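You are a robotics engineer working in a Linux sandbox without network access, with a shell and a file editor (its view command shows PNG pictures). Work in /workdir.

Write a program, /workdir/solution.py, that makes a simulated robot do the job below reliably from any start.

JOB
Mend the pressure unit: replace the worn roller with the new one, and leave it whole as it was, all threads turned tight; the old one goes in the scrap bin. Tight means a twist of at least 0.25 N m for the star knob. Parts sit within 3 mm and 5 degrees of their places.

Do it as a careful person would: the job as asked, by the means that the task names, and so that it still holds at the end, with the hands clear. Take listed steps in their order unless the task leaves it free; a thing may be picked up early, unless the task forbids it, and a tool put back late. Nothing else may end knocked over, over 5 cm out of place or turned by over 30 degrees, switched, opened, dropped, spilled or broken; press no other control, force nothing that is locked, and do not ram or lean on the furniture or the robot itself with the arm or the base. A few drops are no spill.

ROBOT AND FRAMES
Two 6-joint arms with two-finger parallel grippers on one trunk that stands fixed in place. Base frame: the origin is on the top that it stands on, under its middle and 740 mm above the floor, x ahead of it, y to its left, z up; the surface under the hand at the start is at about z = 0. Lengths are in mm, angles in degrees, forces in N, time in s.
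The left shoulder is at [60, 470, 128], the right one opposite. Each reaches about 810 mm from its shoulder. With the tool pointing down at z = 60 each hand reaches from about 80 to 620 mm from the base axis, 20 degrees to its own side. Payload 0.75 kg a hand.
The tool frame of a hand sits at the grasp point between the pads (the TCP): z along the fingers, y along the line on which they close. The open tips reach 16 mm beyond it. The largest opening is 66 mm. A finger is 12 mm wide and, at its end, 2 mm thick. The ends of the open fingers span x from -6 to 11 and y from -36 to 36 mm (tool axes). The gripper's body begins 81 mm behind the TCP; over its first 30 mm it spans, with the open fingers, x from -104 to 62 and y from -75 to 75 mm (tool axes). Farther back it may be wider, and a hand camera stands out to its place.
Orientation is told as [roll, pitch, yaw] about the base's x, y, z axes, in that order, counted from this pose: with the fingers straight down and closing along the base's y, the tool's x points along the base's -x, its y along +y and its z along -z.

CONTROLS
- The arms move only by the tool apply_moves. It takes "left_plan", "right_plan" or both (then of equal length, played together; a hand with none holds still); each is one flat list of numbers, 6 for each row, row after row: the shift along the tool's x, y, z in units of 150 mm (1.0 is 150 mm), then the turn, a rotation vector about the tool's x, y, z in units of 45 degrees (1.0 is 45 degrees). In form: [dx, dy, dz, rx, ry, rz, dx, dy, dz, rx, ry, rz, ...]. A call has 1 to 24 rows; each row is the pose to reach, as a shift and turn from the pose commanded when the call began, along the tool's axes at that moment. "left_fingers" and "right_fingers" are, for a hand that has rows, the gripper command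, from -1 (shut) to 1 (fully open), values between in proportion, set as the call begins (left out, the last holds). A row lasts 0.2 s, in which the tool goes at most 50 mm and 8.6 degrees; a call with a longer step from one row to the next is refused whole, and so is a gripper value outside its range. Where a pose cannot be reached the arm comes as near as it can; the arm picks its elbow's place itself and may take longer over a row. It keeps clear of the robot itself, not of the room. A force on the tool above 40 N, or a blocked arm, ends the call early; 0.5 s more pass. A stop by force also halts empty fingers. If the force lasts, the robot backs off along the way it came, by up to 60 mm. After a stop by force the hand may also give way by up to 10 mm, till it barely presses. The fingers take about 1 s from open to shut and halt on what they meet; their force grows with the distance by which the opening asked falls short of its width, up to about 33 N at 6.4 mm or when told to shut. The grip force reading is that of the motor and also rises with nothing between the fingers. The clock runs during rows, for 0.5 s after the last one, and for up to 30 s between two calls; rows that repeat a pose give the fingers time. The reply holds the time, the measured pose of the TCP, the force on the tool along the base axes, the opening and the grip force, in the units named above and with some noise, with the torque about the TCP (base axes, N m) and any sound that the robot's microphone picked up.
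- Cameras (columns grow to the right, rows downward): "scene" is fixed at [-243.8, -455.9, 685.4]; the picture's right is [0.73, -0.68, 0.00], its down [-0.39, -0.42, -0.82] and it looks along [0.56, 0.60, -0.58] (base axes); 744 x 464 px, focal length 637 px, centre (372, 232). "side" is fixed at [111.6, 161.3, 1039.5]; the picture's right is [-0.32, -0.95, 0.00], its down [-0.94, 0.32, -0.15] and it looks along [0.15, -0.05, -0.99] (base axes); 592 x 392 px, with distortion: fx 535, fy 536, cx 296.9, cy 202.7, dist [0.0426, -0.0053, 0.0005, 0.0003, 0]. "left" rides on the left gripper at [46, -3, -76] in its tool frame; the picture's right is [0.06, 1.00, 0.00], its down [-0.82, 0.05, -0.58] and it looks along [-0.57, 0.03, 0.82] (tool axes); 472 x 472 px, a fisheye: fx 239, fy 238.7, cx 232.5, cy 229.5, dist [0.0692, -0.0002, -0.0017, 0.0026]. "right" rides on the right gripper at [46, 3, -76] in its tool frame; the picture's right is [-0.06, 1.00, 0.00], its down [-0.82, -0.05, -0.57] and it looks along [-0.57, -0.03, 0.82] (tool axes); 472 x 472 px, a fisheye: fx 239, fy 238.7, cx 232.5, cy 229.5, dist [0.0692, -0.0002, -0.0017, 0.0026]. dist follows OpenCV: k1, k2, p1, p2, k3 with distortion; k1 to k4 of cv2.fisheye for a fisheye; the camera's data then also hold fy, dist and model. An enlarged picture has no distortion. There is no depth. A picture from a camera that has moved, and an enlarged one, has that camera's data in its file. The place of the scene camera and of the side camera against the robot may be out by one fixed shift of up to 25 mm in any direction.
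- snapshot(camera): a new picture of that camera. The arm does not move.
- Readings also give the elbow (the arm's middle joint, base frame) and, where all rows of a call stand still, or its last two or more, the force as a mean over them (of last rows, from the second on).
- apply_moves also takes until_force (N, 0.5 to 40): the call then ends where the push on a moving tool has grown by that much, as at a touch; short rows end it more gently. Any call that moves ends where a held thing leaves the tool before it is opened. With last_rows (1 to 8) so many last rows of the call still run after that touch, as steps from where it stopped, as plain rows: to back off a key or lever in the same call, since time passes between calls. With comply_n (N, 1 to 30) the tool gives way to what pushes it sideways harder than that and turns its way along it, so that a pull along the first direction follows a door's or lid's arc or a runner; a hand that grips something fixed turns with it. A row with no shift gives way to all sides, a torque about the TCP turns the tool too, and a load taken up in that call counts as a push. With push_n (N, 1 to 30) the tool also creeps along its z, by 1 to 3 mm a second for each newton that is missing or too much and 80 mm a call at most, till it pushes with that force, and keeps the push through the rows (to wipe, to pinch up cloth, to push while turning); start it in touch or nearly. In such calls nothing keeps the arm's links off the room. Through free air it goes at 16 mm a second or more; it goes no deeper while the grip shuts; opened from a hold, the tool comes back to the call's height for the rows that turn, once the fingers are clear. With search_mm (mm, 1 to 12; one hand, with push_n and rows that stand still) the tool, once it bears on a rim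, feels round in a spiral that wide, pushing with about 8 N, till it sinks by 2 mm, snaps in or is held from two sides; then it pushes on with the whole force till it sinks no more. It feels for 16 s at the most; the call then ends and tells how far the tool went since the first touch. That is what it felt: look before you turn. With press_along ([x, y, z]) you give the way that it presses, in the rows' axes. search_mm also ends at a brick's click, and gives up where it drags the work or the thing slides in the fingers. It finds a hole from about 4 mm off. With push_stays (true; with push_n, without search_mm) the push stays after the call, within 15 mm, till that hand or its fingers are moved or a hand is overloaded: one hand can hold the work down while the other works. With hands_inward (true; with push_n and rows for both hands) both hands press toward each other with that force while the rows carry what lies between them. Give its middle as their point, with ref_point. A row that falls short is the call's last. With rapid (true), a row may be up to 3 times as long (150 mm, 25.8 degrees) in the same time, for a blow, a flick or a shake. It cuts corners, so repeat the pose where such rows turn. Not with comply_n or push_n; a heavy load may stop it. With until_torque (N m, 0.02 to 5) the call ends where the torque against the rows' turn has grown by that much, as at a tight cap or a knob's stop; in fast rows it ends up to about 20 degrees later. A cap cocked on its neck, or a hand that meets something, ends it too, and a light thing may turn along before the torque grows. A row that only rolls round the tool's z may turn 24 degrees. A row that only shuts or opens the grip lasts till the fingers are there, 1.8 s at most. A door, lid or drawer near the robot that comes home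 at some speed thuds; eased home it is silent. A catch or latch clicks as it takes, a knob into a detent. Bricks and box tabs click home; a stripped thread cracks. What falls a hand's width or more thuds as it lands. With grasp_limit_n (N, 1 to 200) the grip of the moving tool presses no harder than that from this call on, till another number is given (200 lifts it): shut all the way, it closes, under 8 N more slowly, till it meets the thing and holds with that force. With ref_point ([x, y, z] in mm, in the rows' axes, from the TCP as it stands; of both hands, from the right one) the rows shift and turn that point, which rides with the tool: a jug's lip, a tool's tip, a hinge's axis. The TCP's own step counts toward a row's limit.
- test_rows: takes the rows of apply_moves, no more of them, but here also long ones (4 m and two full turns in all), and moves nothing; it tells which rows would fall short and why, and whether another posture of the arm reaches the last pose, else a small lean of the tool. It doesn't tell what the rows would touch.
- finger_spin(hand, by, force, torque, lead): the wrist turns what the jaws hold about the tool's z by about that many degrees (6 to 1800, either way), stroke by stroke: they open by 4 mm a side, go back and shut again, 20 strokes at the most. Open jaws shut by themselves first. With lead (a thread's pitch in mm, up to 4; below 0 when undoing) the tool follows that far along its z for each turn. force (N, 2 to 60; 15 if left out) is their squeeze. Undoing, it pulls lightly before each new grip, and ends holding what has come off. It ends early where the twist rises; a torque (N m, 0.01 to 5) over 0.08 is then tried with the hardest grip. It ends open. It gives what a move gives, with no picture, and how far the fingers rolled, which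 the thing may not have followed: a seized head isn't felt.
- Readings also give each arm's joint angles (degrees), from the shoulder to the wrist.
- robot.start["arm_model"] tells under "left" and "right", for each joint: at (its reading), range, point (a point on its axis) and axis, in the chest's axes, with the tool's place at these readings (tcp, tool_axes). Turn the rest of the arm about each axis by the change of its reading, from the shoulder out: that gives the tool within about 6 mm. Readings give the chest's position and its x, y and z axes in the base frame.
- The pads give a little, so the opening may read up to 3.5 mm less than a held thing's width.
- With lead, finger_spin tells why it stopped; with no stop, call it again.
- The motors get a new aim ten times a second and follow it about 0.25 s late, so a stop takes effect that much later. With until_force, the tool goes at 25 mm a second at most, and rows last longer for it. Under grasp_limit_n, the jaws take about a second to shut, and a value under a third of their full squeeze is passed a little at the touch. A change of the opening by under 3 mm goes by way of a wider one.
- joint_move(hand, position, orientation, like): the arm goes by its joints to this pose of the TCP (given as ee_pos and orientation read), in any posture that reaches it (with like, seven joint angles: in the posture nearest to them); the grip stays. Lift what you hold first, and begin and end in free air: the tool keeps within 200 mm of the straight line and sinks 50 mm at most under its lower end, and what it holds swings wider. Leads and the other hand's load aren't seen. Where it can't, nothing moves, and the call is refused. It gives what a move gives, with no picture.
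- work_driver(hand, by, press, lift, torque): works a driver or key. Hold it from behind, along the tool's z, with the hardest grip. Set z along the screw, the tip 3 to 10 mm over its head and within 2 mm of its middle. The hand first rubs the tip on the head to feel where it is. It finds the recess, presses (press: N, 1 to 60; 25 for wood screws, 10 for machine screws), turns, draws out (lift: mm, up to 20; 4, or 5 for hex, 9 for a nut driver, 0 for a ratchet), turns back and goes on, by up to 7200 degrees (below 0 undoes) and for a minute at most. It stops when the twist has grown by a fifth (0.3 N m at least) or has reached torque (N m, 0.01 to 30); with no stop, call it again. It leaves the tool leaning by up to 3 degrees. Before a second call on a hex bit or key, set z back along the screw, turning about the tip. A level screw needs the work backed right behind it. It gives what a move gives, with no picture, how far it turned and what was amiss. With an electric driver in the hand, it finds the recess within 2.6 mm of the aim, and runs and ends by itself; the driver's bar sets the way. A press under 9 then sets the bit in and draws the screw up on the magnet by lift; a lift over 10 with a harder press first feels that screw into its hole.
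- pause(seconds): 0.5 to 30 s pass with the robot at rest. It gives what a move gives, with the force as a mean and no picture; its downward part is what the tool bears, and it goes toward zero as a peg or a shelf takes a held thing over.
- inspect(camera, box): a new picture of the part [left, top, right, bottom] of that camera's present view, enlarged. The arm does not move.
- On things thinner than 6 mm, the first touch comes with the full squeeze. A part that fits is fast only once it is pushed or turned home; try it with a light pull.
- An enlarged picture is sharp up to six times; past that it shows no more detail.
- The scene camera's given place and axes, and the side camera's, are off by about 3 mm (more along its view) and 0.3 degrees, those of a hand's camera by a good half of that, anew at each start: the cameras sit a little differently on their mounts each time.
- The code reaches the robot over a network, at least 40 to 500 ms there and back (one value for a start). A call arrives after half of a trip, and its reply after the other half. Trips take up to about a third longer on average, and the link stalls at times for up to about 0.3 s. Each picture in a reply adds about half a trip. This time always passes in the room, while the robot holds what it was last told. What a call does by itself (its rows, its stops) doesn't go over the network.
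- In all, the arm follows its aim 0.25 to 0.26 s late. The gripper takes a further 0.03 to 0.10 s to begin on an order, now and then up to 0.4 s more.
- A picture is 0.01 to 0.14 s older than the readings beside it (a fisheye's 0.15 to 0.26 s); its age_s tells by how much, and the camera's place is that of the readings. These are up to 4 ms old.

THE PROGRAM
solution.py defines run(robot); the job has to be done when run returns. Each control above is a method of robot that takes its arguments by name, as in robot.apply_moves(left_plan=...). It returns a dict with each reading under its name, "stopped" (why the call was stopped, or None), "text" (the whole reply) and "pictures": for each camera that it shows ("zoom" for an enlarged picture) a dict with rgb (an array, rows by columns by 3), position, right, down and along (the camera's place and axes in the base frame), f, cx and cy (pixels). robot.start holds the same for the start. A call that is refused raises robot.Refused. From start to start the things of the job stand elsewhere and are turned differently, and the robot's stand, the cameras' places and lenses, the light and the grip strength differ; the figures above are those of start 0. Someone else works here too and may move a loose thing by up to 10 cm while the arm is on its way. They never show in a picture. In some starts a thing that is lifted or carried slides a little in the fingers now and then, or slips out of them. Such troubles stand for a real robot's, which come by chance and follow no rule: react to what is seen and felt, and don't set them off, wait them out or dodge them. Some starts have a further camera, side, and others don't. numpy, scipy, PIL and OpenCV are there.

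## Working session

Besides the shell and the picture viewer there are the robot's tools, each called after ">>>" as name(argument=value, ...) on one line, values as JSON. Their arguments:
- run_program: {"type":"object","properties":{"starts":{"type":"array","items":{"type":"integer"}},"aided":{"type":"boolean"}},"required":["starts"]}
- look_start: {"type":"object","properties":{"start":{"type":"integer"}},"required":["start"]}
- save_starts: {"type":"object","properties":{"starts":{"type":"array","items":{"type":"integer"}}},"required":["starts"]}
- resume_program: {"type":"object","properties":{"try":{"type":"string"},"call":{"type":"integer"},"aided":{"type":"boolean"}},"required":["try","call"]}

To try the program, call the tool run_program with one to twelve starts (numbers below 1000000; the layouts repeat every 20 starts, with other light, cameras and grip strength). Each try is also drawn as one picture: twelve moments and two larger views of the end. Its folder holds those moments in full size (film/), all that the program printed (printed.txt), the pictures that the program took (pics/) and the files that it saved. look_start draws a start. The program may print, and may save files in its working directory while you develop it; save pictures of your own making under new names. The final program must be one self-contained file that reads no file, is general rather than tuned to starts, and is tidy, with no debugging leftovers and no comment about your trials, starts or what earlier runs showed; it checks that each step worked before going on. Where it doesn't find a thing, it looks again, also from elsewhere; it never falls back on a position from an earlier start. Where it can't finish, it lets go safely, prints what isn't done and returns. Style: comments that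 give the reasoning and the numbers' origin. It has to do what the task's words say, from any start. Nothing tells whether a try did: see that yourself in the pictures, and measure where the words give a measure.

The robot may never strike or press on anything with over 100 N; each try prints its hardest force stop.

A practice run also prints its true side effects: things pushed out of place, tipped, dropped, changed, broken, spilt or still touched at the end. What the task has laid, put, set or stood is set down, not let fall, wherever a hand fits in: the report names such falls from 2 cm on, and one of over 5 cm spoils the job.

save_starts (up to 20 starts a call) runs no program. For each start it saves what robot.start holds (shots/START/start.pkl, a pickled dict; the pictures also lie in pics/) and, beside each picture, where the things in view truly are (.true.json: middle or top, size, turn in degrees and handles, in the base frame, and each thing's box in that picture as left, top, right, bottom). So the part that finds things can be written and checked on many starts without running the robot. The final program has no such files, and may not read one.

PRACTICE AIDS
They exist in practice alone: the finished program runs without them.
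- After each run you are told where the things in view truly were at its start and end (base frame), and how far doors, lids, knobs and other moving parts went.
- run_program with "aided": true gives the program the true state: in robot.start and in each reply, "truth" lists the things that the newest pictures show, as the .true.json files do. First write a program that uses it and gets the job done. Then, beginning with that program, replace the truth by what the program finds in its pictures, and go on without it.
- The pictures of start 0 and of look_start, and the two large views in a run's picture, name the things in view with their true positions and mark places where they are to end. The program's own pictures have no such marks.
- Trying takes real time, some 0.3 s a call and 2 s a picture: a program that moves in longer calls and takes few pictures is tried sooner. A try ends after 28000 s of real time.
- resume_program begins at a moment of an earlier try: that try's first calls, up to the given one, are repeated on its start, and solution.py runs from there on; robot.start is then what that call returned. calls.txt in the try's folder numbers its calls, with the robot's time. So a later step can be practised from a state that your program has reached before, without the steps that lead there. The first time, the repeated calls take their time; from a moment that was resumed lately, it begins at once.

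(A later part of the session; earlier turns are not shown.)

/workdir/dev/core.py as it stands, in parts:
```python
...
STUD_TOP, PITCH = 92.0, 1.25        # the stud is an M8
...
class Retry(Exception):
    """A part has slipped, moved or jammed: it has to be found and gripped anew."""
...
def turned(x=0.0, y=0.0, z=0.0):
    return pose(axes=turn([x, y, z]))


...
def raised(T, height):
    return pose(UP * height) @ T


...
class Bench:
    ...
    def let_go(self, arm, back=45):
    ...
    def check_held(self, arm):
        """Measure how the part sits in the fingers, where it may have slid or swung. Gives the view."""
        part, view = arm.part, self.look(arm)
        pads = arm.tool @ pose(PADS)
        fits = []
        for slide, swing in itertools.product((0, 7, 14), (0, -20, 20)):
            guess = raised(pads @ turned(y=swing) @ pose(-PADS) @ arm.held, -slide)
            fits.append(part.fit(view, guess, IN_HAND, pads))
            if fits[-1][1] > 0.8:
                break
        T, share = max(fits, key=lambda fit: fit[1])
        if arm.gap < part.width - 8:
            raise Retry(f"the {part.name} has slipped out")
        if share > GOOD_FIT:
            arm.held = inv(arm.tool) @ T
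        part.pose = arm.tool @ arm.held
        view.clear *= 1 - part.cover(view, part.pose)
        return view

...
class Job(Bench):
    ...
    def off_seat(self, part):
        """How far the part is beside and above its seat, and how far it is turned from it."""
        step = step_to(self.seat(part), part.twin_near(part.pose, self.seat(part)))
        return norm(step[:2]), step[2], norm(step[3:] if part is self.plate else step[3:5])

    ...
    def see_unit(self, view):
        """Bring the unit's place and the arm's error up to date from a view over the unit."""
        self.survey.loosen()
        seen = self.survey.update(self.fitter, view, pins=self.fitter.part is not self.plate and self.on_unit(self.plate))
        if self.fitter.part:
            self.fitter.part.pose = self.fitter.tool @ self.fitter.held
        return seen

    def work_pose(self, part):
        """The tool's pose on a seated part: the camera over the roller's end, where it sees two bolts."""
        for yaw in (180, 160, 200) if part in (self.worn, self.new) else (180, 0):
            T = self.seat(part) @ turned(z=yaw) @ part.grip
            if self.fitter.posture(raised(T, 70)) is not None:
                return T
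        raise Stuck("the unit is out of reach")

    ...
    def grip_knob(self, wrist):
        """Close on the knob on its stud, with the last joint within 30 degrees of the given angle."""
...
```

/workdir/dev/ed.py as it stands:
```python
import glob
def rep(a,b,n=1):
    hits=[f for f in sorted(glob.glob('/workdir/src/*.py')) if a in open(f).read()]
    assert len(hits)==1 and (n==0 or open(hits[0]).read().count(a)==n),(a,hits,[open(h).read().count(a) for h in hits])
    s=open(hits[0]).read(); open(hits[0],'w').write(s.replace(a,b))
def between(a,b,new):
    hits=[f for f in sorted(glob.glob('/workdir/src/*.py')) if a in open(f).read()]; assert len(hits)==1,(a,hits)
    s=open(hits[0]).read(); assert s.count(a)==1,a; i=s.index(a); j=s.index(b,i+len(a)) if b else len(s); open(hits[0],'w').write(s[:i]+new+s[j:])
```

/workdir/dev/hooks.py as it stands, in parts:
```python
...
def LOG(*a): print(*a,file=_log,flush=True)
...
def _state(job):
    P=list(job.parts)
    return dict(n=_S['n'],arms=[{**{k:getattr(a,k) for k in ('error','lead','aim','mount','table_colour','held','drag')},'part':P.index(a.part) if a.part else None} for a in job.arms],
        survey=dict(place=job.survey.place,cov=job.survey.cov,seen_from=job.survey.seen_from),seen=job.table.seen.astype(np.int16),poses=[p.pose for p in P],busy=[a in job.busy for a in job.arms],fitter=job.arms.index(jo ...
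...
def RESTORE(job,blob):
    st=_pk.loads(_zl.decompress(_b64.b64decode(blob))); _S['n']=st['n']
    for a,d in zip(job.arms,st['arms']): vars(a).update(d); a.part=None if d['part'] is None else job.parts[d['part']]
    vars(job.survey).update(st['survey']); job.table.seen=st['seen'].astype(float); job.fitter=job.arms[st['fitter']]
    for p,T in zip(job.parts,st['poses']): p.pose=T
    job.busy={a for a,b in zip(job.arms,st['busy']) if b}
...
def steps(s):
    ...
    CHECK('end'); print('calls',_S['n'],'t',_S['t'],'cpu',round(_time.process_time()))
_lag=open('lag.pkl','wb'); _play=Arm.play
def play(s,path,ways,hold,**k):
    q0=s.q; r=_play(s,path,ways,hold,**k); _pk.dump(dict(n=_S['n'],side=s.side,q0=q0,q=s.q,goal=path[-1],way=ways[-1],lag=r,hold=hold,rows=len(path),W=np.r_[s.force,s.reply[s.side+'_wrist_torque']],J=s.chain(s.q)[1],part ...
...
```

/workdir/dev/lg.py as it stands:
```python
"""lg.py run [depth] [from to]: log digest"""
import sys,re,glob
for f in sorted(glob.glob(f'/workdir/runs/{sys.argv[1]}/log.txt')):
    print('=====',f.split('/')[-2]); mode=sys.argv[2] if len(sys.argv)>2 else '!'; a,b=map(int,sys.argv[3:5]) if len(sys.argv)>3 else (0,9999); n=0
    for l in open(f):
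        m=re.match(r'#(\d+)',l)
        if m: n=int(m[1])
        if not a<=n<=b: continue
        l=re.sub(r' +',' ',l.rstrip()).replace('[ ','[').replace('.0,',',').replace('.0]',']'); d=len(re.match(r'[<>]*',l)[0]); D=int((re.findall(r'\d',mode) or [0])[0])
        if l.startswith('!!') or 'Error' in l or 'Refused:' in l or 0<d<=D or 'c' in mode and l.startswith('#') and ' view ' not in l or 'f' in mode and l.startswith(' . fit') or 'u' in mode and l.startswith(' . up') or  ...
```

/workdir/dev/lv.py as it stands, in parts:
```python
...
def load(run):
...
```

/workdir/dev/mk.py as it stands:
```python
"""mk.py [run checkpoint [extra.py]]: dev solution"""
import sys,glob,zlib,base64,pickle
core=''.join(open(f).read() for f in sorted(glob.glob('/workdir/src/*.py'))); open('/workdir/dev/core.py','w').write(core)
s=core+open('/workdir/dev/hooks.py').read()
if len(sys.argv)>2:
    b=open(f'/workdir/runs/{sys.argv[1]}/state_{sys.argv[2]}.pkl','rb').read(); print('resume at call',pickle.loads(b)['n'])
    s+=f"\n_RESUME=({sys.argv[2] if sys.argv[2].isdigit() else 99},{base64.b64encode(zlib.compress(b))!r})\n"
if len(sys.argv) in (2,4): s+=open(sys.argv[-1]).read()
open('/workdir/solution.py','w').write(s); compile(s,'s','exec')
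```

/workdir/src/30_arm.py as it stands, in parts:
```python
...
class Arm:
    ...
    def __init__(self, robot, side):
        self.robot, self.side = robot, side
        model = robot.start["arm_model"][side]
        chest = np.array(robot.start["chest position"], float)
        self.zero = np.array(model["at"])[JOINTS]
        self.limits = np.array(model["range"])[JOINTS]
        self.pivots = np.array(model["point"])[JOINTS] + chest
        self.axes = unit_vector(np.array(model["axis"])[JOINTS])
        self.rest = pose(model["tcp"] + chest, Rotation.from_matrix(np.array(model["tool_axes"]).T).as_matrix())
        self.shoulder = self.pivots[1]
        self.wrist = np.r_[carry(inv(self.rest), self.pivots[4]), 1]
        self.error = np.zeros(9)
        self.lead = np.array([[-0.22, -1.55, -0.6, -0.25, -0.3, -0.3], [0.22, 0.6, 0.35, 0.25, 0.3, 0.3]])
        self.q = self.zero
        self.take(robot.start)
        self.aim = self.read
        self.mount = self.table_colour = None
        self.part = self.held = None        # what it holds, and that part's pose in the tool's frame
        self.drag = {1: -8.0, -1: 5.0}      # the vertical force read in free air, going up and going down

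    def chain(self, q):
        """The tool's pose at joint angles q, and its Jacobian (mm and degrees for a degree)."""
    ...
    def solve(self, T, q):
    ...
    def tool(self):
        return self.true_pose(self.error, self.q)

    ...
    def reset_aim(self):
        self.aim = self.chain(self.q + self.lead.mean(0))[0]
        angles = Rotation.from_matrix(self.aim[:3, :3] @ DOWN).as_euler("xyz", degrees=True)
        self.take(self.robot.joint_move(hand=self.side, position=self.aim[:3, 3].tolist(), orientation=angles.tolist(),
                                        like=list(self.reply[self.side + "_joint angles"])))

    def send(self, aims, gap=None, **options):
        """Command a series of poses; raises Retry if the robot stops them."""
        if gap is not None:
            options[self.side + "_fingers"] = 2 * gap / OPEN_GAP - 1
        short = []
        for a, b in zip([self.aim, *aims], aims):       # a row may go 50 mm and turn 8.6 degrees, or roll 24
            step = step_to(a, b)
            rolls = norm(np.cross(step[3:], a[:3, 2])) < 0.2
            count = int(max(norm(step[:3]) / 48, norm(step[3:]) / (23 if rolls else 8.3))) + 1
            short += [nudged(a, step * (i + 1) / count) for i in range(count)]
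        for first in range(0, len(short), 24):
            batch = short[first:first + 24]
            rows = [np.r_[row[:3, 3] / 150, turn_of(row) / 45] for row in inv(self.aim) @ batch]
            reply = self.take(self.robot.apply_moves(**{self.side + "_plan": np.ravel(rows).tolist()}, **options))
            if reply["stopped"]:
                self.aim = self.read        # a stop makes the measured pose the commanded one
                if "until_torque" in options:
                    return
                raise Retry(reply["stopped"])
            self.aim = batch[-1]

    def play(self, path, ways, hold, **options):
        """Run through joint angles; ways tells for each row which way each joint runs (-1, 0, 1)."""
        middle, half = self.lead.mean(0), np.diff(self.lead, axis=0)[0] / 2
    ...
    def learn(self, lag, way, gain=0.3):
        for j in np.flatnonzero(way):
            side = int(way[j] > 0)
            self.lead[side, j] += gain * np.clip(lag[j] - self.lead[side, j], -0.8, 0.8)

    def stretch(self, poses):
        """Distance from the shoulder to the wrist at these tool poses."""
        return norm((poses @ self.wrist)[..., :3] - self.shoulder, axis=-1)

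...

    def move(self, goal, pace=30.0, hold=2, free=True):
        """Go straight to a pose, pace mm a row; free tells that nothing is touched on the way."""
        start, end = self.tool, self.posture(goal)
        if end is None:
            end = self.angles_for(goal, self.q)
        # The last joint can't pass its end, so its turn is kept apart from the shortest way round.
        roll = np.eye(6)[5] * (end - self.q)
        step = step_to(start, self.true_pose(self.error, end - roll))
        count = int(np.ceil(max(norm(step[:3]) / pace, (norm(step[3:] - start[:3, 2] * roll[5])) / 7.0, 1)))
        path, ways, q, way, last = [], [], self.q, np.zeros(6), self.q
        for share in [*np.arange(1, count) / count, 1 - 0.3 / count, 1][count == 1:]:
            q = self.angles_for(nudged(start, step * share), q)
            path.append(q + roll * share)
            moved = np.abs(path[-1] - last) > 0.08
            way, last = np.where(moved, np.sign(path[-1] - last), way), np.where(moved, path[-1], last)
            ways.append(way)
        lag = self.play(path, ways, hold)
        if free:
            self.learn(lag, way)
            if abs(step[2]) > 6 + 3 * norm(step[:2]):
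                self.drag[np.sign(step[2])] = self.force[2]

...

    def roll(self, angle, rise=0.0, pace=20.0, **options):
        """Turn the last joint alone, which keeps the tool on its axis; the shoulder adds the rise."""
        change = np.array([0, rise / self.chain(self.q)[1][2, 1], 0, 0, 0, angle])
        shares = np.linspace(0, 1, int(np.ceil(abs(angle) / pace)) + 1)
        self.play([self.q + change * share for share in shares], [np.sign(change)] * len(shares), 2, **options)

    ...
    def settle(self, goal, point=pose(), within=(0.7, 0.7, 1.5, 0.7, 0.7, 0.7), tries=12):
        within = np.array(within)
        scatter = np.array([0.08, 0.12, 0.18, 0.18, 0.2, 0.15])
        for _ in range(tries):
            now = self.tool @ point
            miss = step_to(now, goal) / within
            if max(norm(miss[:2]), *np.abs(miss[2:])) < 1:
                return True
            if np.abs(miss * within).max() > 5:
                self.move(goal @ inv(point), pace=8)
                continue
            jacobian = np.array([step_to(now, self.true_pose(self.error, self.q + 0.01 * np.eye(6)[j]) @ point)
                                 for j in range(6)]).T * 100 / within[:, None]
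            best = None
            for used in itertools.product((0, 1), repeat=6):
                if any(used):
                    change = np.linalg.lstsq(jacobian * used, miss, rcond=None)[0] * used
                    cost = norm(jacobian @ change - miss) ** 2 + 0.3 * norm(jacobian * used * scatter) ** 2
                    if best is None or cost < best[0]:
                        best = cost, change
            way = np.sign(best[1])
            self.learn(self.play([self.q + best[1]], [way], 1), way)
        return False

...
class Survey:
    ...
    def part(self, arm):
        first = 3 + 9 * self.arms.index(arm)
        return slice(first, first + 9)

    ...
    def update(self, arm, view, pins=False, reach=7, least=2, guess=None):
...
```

View /workdir/view/a.png

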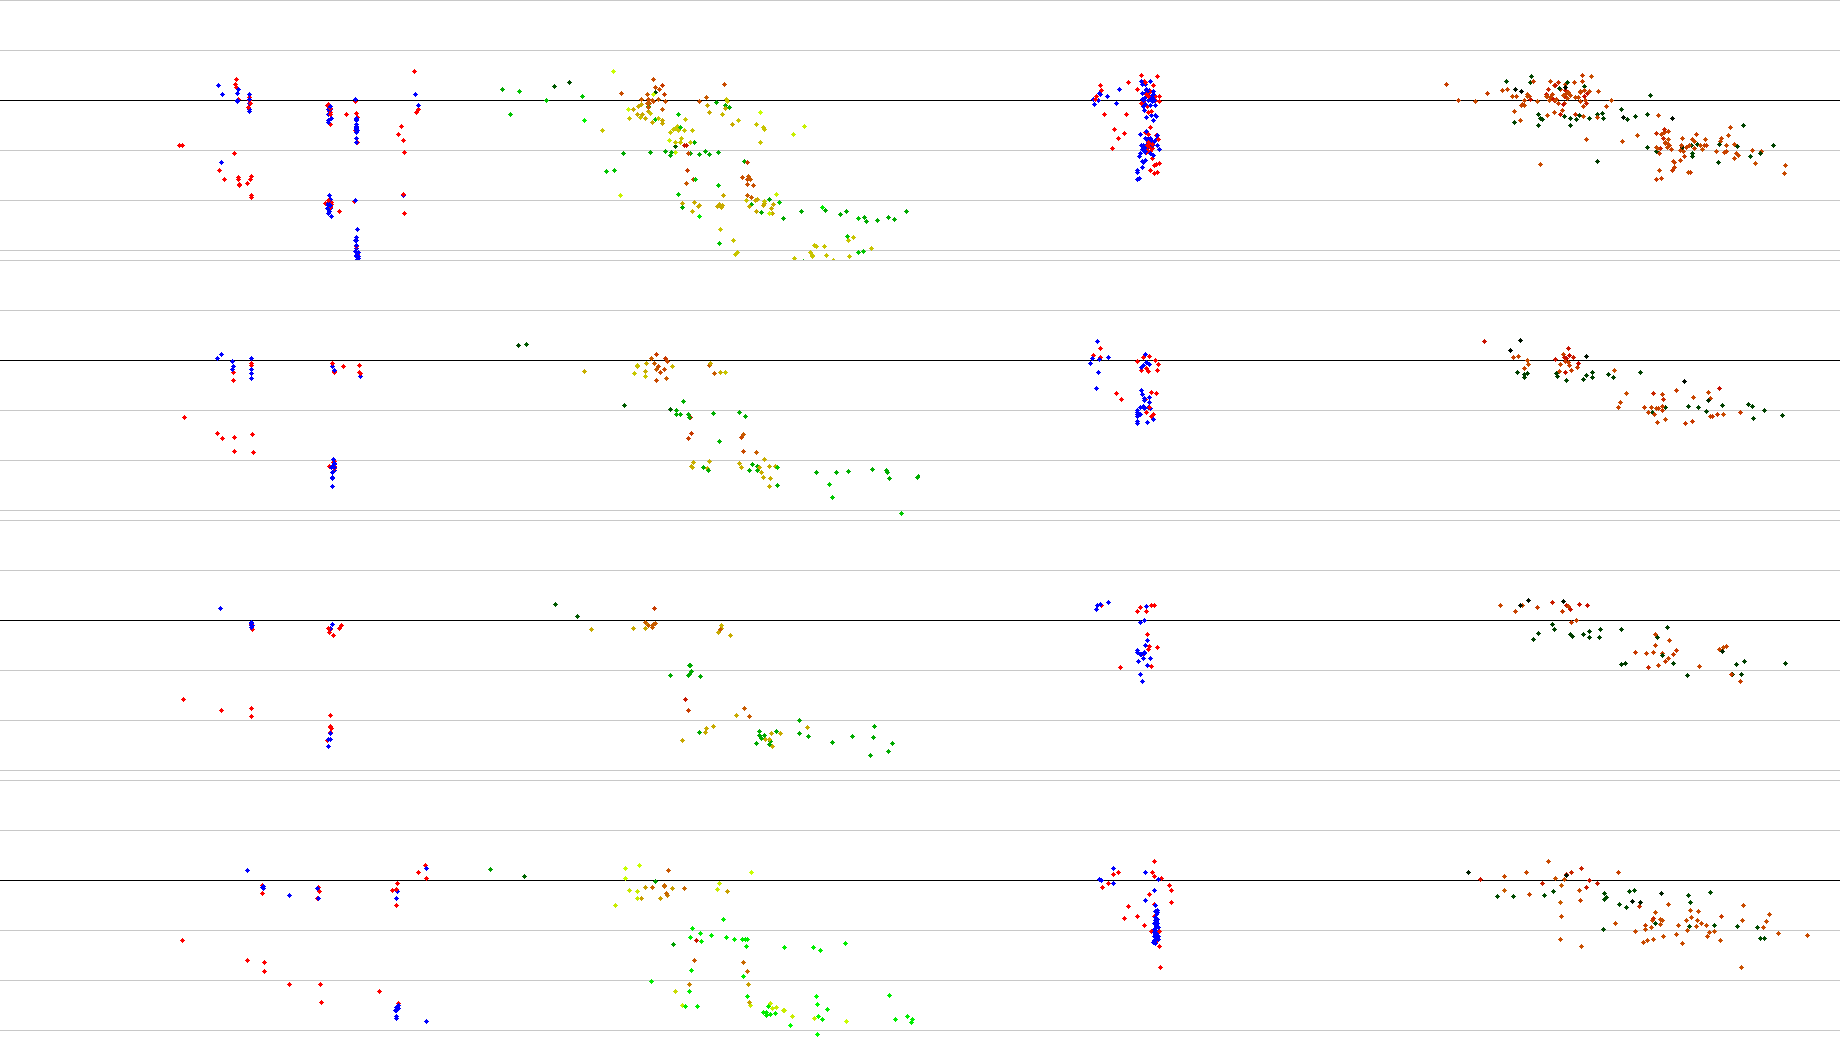

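```bash
cd /workdir/dev && python3 - <<'E'
from ed import *
rep('''        self.lead = np.array([[-0.22, -1.55, -0.6, -0.25, -0.3, -0.3], [0.22, 0.6, 0.35, 0.25, 0.3, 0.3]])
''','''        # How far the command must lead each joint running down and up; learnt on, for each load.
        self.leads = {None: np.array([[-0.22, -2.1, -0.9, -0.25, -0.3, -0.3], [0.22, -0.2, 0.05, 0.25, 0.3, 0.3]])}
''')
rep("self.chain(self.q + self.lead.mean(0))[0]","self.chain(self.q + self.lead(self.q).mean(0))[0]")
between("    def play(","    def stretch(",'''    def lead(self, q):
        """The leads at joint angles q: the shoulder's grow by a degree for 170 or 500 mm of reach."""
        lead = self.leads.setdefault(self.part, self.leads[None].copy()).copy()
        lead[:, 1] -= (norm(self.chain(q)[0][:2, 3] - self.shoulder[:2]) - 420) / np.array([170, 500])
        return lead

    def play(self, path, ways, hold=2, gain=0.0, **options):
        """Run through joint angles; ways tells for each row which way each joint runs (-1, 0, 1).

        The last row is held for hold more, and gain times what it then falls short is learnt.
        """
        aims = [self.chain(q + (self.lead(q) * [1 - way, 1 + way]).mean(0))[0] for q, way in zip(path, ways)]
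        self.send(aims + aims[-1:] * hold, **options)
        way = ways[-1]      # sag shifts both leads, so the other way's gets half of the lesson
        self.leads[self.part] += gain * np.clip(path[-1] - self.q, -0.8, 0.8) * np.abs(way) * [3 - way, 3 + way] / 4

''')
rep('''    def move(self, goal, pace=30.0, hold=2, free=True):
        """Go straight to a pose, pace mm a row; free tells that nothing is touched on the way."""''','''    def move(self, goal, pace=30.0, gain=0.4):
        """Go straight to a pose, pace mm a row."""''')
between("        lag = self.play(path, ways, hold)","    def roll(",'''        self.play(path, ways, gain=gain)
        if abs(step[2]) > 8 + 3 * norm(step[:2]):
            self.drag[np.sign(step[2])] = self.force[2]

    def push(self, goal, step, force):
        """Go up or down to a pose in short steps. True if something resists by more than force N.

        Each step starts from where the tool is, so that it stays on its line however far it trails.
        Against a stop the arm is a spring of about 4 N/mm: a step of 2 mm adds 8 N.
        """
        way = np.sign(goal[2, 3] - self.tool[2, 3])
        for _ in range(8 + int(3 * abs(goal[2, 3] - self.tool[2, 3]) / step)):
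            left = way * (goal[2, 3] - self.tool[2, 3])
            if left < step / 2:
                return False
            self.move(raised(goal, way * (step - left)), gain=np.array([0.2, 0.8, 0.3, 0.2, 0.2, 0.2]))
            if way * (self.drag[way] - self.force[2]) > force:
                break
        return True

''')
rep("[np.sign(change)] * len(shares), 2, **options)","[np.sign(change)] * len(shares), **options)")
rep('''            way = np.sign(best[1])
            self.learn(self.play([self.q + best[1]], [way], 1), way)''','''            self.play([self.q + best[1]], [np.sign(best[1])], hold=1, gain=0.3)''')
rep('''            self.aim = batch[-1]
''','''            self.aim = batch[-1]
            if self.part and self.gap < self.part.width - 8:
                raise Retry(f"the {self.part.name} has slipped out")
''')
rep('''        if arm.gap < part.width - 8:
            raise Retry(f"the {part.name} has slipped out")
''','')
s=open('hooks.py').read()
s=s.replace("for k in ('error','lead','aim','mount','table_colour','held','drag')},","for k in ('error','aim','mount','table_colour','held','drag')},'L':{k and P.index(k):v for k,v in a.leads.items()},")
s=s.replace("vars(a).update(d); a.part=","l=d.pop('lead',None); vars(a).update(d); a.leads={None:l} if l is not None else {None if k is None else job.parts[k]:v for k,v in d['L'].items()}; a.part=")
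s=s[:s.index("_lag=open")]
open('hooks.py','w').write(s)
E
cat > x1.py <<'E'
def _run(robot):
    J=Job(robot); A=J.fitter; K=J.knob
    seat=J.work_pose(K)@inv(K.grip)
    A.push(raised(seat,-3)@inv(A.held),1.5,4)
    for i in range(8):
        J.see_unit(J.check_held(A)); h=J.off_seat(K)[1]; LOG('X height',h,A.q)
        a=-168-A.q[5]
        if h>1.9: A.roll(a,PITCH*a/360)
        else:
            while A.q[5]>-160:
                A.roll(-6,PITCH*-6/360,pace=3)
                if abs(A.twist)>0.25: break
            if abs(A.twist)>0.25: break
        J.let_go(A,0); J.grip_knob(138)
    a=A.aim
    for d in (0,1,2,3,4,5,6,8,10):
        A.send([a@turned(z=d)]*3)
        if abs(A.twist)>1.2: break
    J.let_go(A)
    def probe(tag):
        for dz in (40,-40,40,-40):
            A.move(raised(A.tool,dz),pace=10,gain=0); LOG('X',tag,dz,(A.solve(A.aim,A.q)-A.q)*10)
    probe('plain'); A.reset_aim(); probe('joint_move')
    for dz in (10,-10):
        A.move(raised(A.tool,dz),gain=0)
        try: A.send([raised(A.aim,-dz*k/3) for k in range(1,9)],until_force=0.5)
        except Retry: pass
        probe(f'stop{dz}')
E
cd .. && python3 dev/mk.py 009_start0 end dev/x1.py; tail -2 runs/009_start0/calls.txt | cut -c1-150; python3 dev/lg.py 009_start0 3f 209 345 | cut -c1-200
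```

```text
resume at call 345
344 610.5 s apply_moves
345 610.8 s snapshot
===== 009_start0
 . fit v 33 worn roller 0.95 [0.2 -1.3 0.5 -0.3 -0.2 -0.8] [346.7 -182.8 27.8] z[-0.4 0.1 57.3] yaw -165.9 in hand [1.7 -0.9 93.4] true ([344, -186, 27], -160, 0)
> fit_roller #209 t405.6
>> put_on new roller #209 t405.6
>>> fetch left new roller #209 t405.6
 . fit v 34 new roller 1.00 [-5.9 -4.5 1.1 -0.3 0.1 -1] [257.4 -16.2 23.4] z[0.0 0.2 57.3] yaw 1.6 in hand [8.2 -6.7 67.9] true ([259, -19, 23], -175, 0)
 . fit v 35 new roller 1.00 [-0.1 -0.3 0.3 0.0 -0.0 -1.8] [257.4 -16.5 23.7] z[0.0 0.2 57.3] yaw -0.2 in hand [2.6 0.3 9.1] true ([259, -19, 23], -175, 0)
 . fit v 36 new roller 1.00 [-0.1 0.1 0.1 -0.1 0.2 0.3] [257.3 -15.2 40.8] z[0.6 -0.9 57.3] yaw 0.3 in hand [3.5 0.1 5.1] true ([259, -18, 40], -175, 1)
>>> align new roller #221 t427.9
 . fit v 37 new roller 1.00 [-0.2 0.1 -0.1 0.0 -0.2 -0] [330.6 106.8 128.1] z[-0.3 -0.0 57.3] yaw 88.7 in hand [3.4 0.3 5.2] true ([330, 104, 128], -81, 0)
 . fit v 38 new roller 0.98 [-0.0 0.0 -0.0 -0.0 -0.0 -0] [330.9 107.5 109.5] z[0.0 0.1 57.3] yaw 88.6 in hand [3.4 0.3 5.2] true ([331, 105, 110], -81, 0)
<<< align [330.2 107.3 50.5]
>>> push [330.6 110.6 50.7] 3 9 #231 t444.5
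<<< push True
 . fit v 39 new roller 1.00 [-0.0 -0.0 -0.0 0.6 0.1 0] [329.9 106.4 102.7] z[-0.0 -0.5 57.3] yaw 88.6 in hand [3.4 0.3 5.2] true ([330, 104, 103], -81, 1)
>>> push [330.6 110.7 118.7] 5 14 #236 t451.1
<<< push False
>>> align new roller #239 t456.4
 . fit v 40 new roller 1.00 [0.0 -0.0 -0.0 0.2 0.1 -0] [330.9 105.0 126.5] z[0.1 0.0 57.3] yaw 88.4 in hand [3.4 0.3 5.2] true ([331, 102, 127], -81, 0)
 . fit v 41 new roller 1.00 [0.0 -0.0 0.0 -0.0 0.1 0] [330.4 106.9 110] z[0.2 0.1 57.3] yaw 88.8 in hand [3.4 0.3 5.2] true ([330, 105, 110], -81, 0)
<<< align [330.1 107.1 50.5]
>>> push [330.5 110.6 50.6] 3 9 #247 t465.8
<<< push True
 . fit v 42 new roller 1.00 [0.0 -0.3 0.0 2.5 0.3 0.2] [330.2 105.9 102.4] z[0.0 -1.9 57.3] yaw 89.1 in hand [3.7 0.2 5.2] true ([330, 104, 103], -80, 2)
>>> push [330.5 111.0 118.4] 5 14 #253 t474.0
<<< push False
>>> align new roller #256 t479.2
 . fit v 43 new roller 1.00 [0.0 -0.0 0.0 0.1 0.0 0.1] [329.5 106.7 126.5] z[0.2 -0.3 57.3] yaw 88.8 in hand [3.7 0.2 5.1] true ([329, 104, 127], -81, 0)
 . fit v 44 new roller 1.00 [-0.0 0.0 -0.0 -0.1 -0.1 -0.1] [330.4 107.0 109.7] z[-0.0 -0.0 57.3] yaw 88.4 in hand [3.7 0.2 5.2] true ([330, 105, 110], -81, 0)
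<<< align [330.2 107.1 50.5]
>>> push [330.5 111.1 50.4] 3 9 #265 t490.2
<<< push True
 . fit v 45 new roller 0.98 [0.0 -0.1 0.1 0.3 -0.0 0.1] [329.6 106.8 50.2] z[0.0 0.1 57.3] yaw 88.8 in hand [3.8 0.2 5] true ([330, 105, 51], -81, 0)
>>> let_go left #287 t522.0
>>> inspect new roller #290 t527.5
 . fit v 46 new roller 0.99 [0.1 0.0 -0.5 0.0 -0.1 1.8] [330.1 107.4 50] z[-0.1 -0.0 57.3] yaw -89.5 in hand [2.9 -0.7 60.6] true ([330, 105, 51], -81, 0)
> fit_plate #292 t529.0
>> put_on bridge plate #292 t529.0
>>> fetch left bridge plate #292 t529.0
 . fit v 47 bridge plate 1.00 [2.1 0.1 -0.2 0.0 0.0 0.1] [347.5 375.1 2.5] z[-0.1 -0.1 57.3] yaw -80.0 in hand [2.0 -2.0 74.8] true ([345, 373, 5], -79, 0)
 . fit v 48 bridge plate 0.99 [-0.1 -0.5 0.2 0.2 -0.1 -0] [347.4 374.6 2.8] z[-0.1 -0.3 57.3] yaw -80.0 in hand [3.3 0.8 16] true ([345, 373, 5], -79, 0)
 . fit v 49 bridge plate 0.99 [-0.1 -0.4 0.0 -0.3 -0.3 -0.1] [349.0 373.8 35.7] z[-1.3 0.2 57.3] yaw -80.0 in hand [3.4 0.2 12.1] true ([347, 372, 38], -79, 1)
>>> align bridge plate #303 t547.4
 . fit v 50 bridge plate 1.00 [-0.0 -0.2 -2.6 0.1 0.1 -0.1] [331.7 149.7 118.7] z[-0.2 0.2 57.3] yaw 88.5 in hand [3.6 0.2 14.7] true ([331, 148, 119], -90, 0)
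 . fit v 51 bridge plate 1.00 [-0.0 -0.1 -0.1 0.2 0.1 -0] [331.2 152.6 100.7] z[0.2 -0.5 57.3] yaw 88.8 in hand [3.7 0.2 14.8] true ([331, 151, 101], -90, 0)
 . fit v 52 bridge plate 1.00 [-0.0 0.0 0.0 -0.0 0.1 -0] [331.2 152.6 100.7] z[0.2 -0.5 57.3] yaw 88.8 in hand [3.6 0.2 14.8] true ([331, 151, 101], -90, 0)
 . fit v 53 bridge plate 0.99 [0.0 -0.0 -0.0 0.0 -0.0 0] [331.2 152.6 100.6] z[0.2 -0.5 57.3] yaw 88.8 in hand [3.7 0.2 14.8] true ([331, 150, 102], -90, 0)
<<< align [331.0 152.4 79]
>>> push [331.4 156.0 88.8] 3 9 #313 t560.5
<<< push True
 . fit v 54 bridge plate 0.99 [0.0 0.3 -0.1 0.4 -0.0 -0] [330.8 152.2 78.1] z[-0.1 -0.0 57.3] yaw 88.6 in hand [3.4 0.2 14.9] true ([330, 150, 79], -90, 0)
>>> let_go left #323 t576.0
>>> inspect bridge plate #326 t582.0
 . fit v 55 bridge plate 0.98 [0.2 0.3 -1.0 -0.0 0.2 0.1] [330.8 152.2 78] z[0.2 0.0 57.3] yaw -91.3 in hand [2.2 -0.5 64.2] true ([330, 150, 79], -90, 0)
> fit_knob #328 t583.5
>> fetch left star knob #328 t583.5
>>> plan_grip left star knob 0 #328 t583.5
<<< plan_grip -8.69 [210.4 194.3 19.8]
>>> take left star knob [210.4 194.3 19.8] #328 t583.5
 . fit v 56 star knob 0.95 [2.2 -0.9 -0.4 0.1 -0.0 -0.6] [212.6 193.4 11.5] z[-0.2 0.0 57.3] yaw 139.4 in hand [-0.5 -2.1 69.8] true ([211, 190, 13], -99, 0)
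 . fit v 57 star knob 0.83 [-0.3 -0.7 1.0 -0.1 0.2 -0.2] [212.2 192.7 12.5] z[-0.0 0.1 57.3] yaw 139.3 in hand [-0.3 -0.3 10.7] true ([211, 190, 13], -99, 0)
 . fit v 58 star knob 0.96 [-0.2 0.6 -0.8 0.4 -0.0 0.2] [213.3 191.9 42.7] z[-0.1 -0.1 57.3] yaw 139.6 in hand [-0.7 0.3 8] true ([212, 189, 43], -99, 0)
>> align star knob #338 t599.1
 . fit v 59 star knob 0.91 [-0.0 -0.7 0.8 -0.3 -0.1 -0.1] [330.1 151.5 126.4] z[-0.1 0.3 57.3] yaw 88.4 in hand [0.0 0.3 7.2] true ([329, 150, 126], -90, 0)
>>> settle [330.6 151.8 96] [0.0 0.3 19.7] #342 t606.1
<<< settle True
 . fit v 60 star knob 0.89 [0.0 0.0 -0.0 -0.2 -0.0 -0.1] [330.3 152.1 107.1] z[0.1 -0.0 57.3] yaw 88.7 in hand [-0.0 0.3 7.2] true ([330, 150, 107], -90, 0)
<< align [330.7 151.9 96.5]
```

>>> resume_program(try="009_start0", call=345, aided=true)

```text
start 0: the program ran to its end; ended at 935 s after 170 calls; force stops 0; side effects: none; picture: runs/010_start0/film.png
truly, at the start (base frame, mm): steel roller middle [330.0, 195.0, 51.0], turned -90.0 degrees; new roller middle [259.0, -19.0, 23.0], turned -175.0 degrees; bridge plate middle [330.0, 150.0, 79.0], turned -90.0 degrees; star knob middle [330.0, 150.0, 96.0], turned -90.0 degrees; worn roller middle [330.0, 105.0, 51.0], turned -90.0 degrees; scrap bin top [337.0, -182.0, 4.0], turned -108.0 degrees; pressure unit base middle [330.0, 150.0, 46.0], turned -90.0 degrees; leaflet middle [543.0, 216.0, 133.0], turned -99.0 degrees; scrap bin middle [337.0, -182.0, 25.0], turned -108.0 degrees; label roll middle [180.0, 70.0, 20.0], turned -90.0 degrees
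truly, at the end (base frame, mm): steel roller middle [330.0, 195.0, 51.0], turned -90.0 degrees; new roller middle [330.0, 105.0, 51.0], turned -81.0 degrees; bridge plate middle [331.0, 150.0, 79.0], turned -90.0 degrees; star knob middle [330.0, 150.0, 96.0], turned 86.0 degrees; worn roller middle [344.0, -186.0, 27.0], turned -160.0 degrees; scrap bin top [338.0, -182.0, 4.0], turned -108.0 degrees; pressure unit base middle [330.0, 150.0, 46.0], turned -90.0 degrees; leaflet middle [543.0, 216.0, 133.0], turned -99.0 degrees; label roll middle [180.0, 70.0, 20.0], turned -90.0 degrees; scrap bin middle [338.0, -182.0, 25.0], turned -108.0 degrees
calls 515 t 935.1 cpu 5
```

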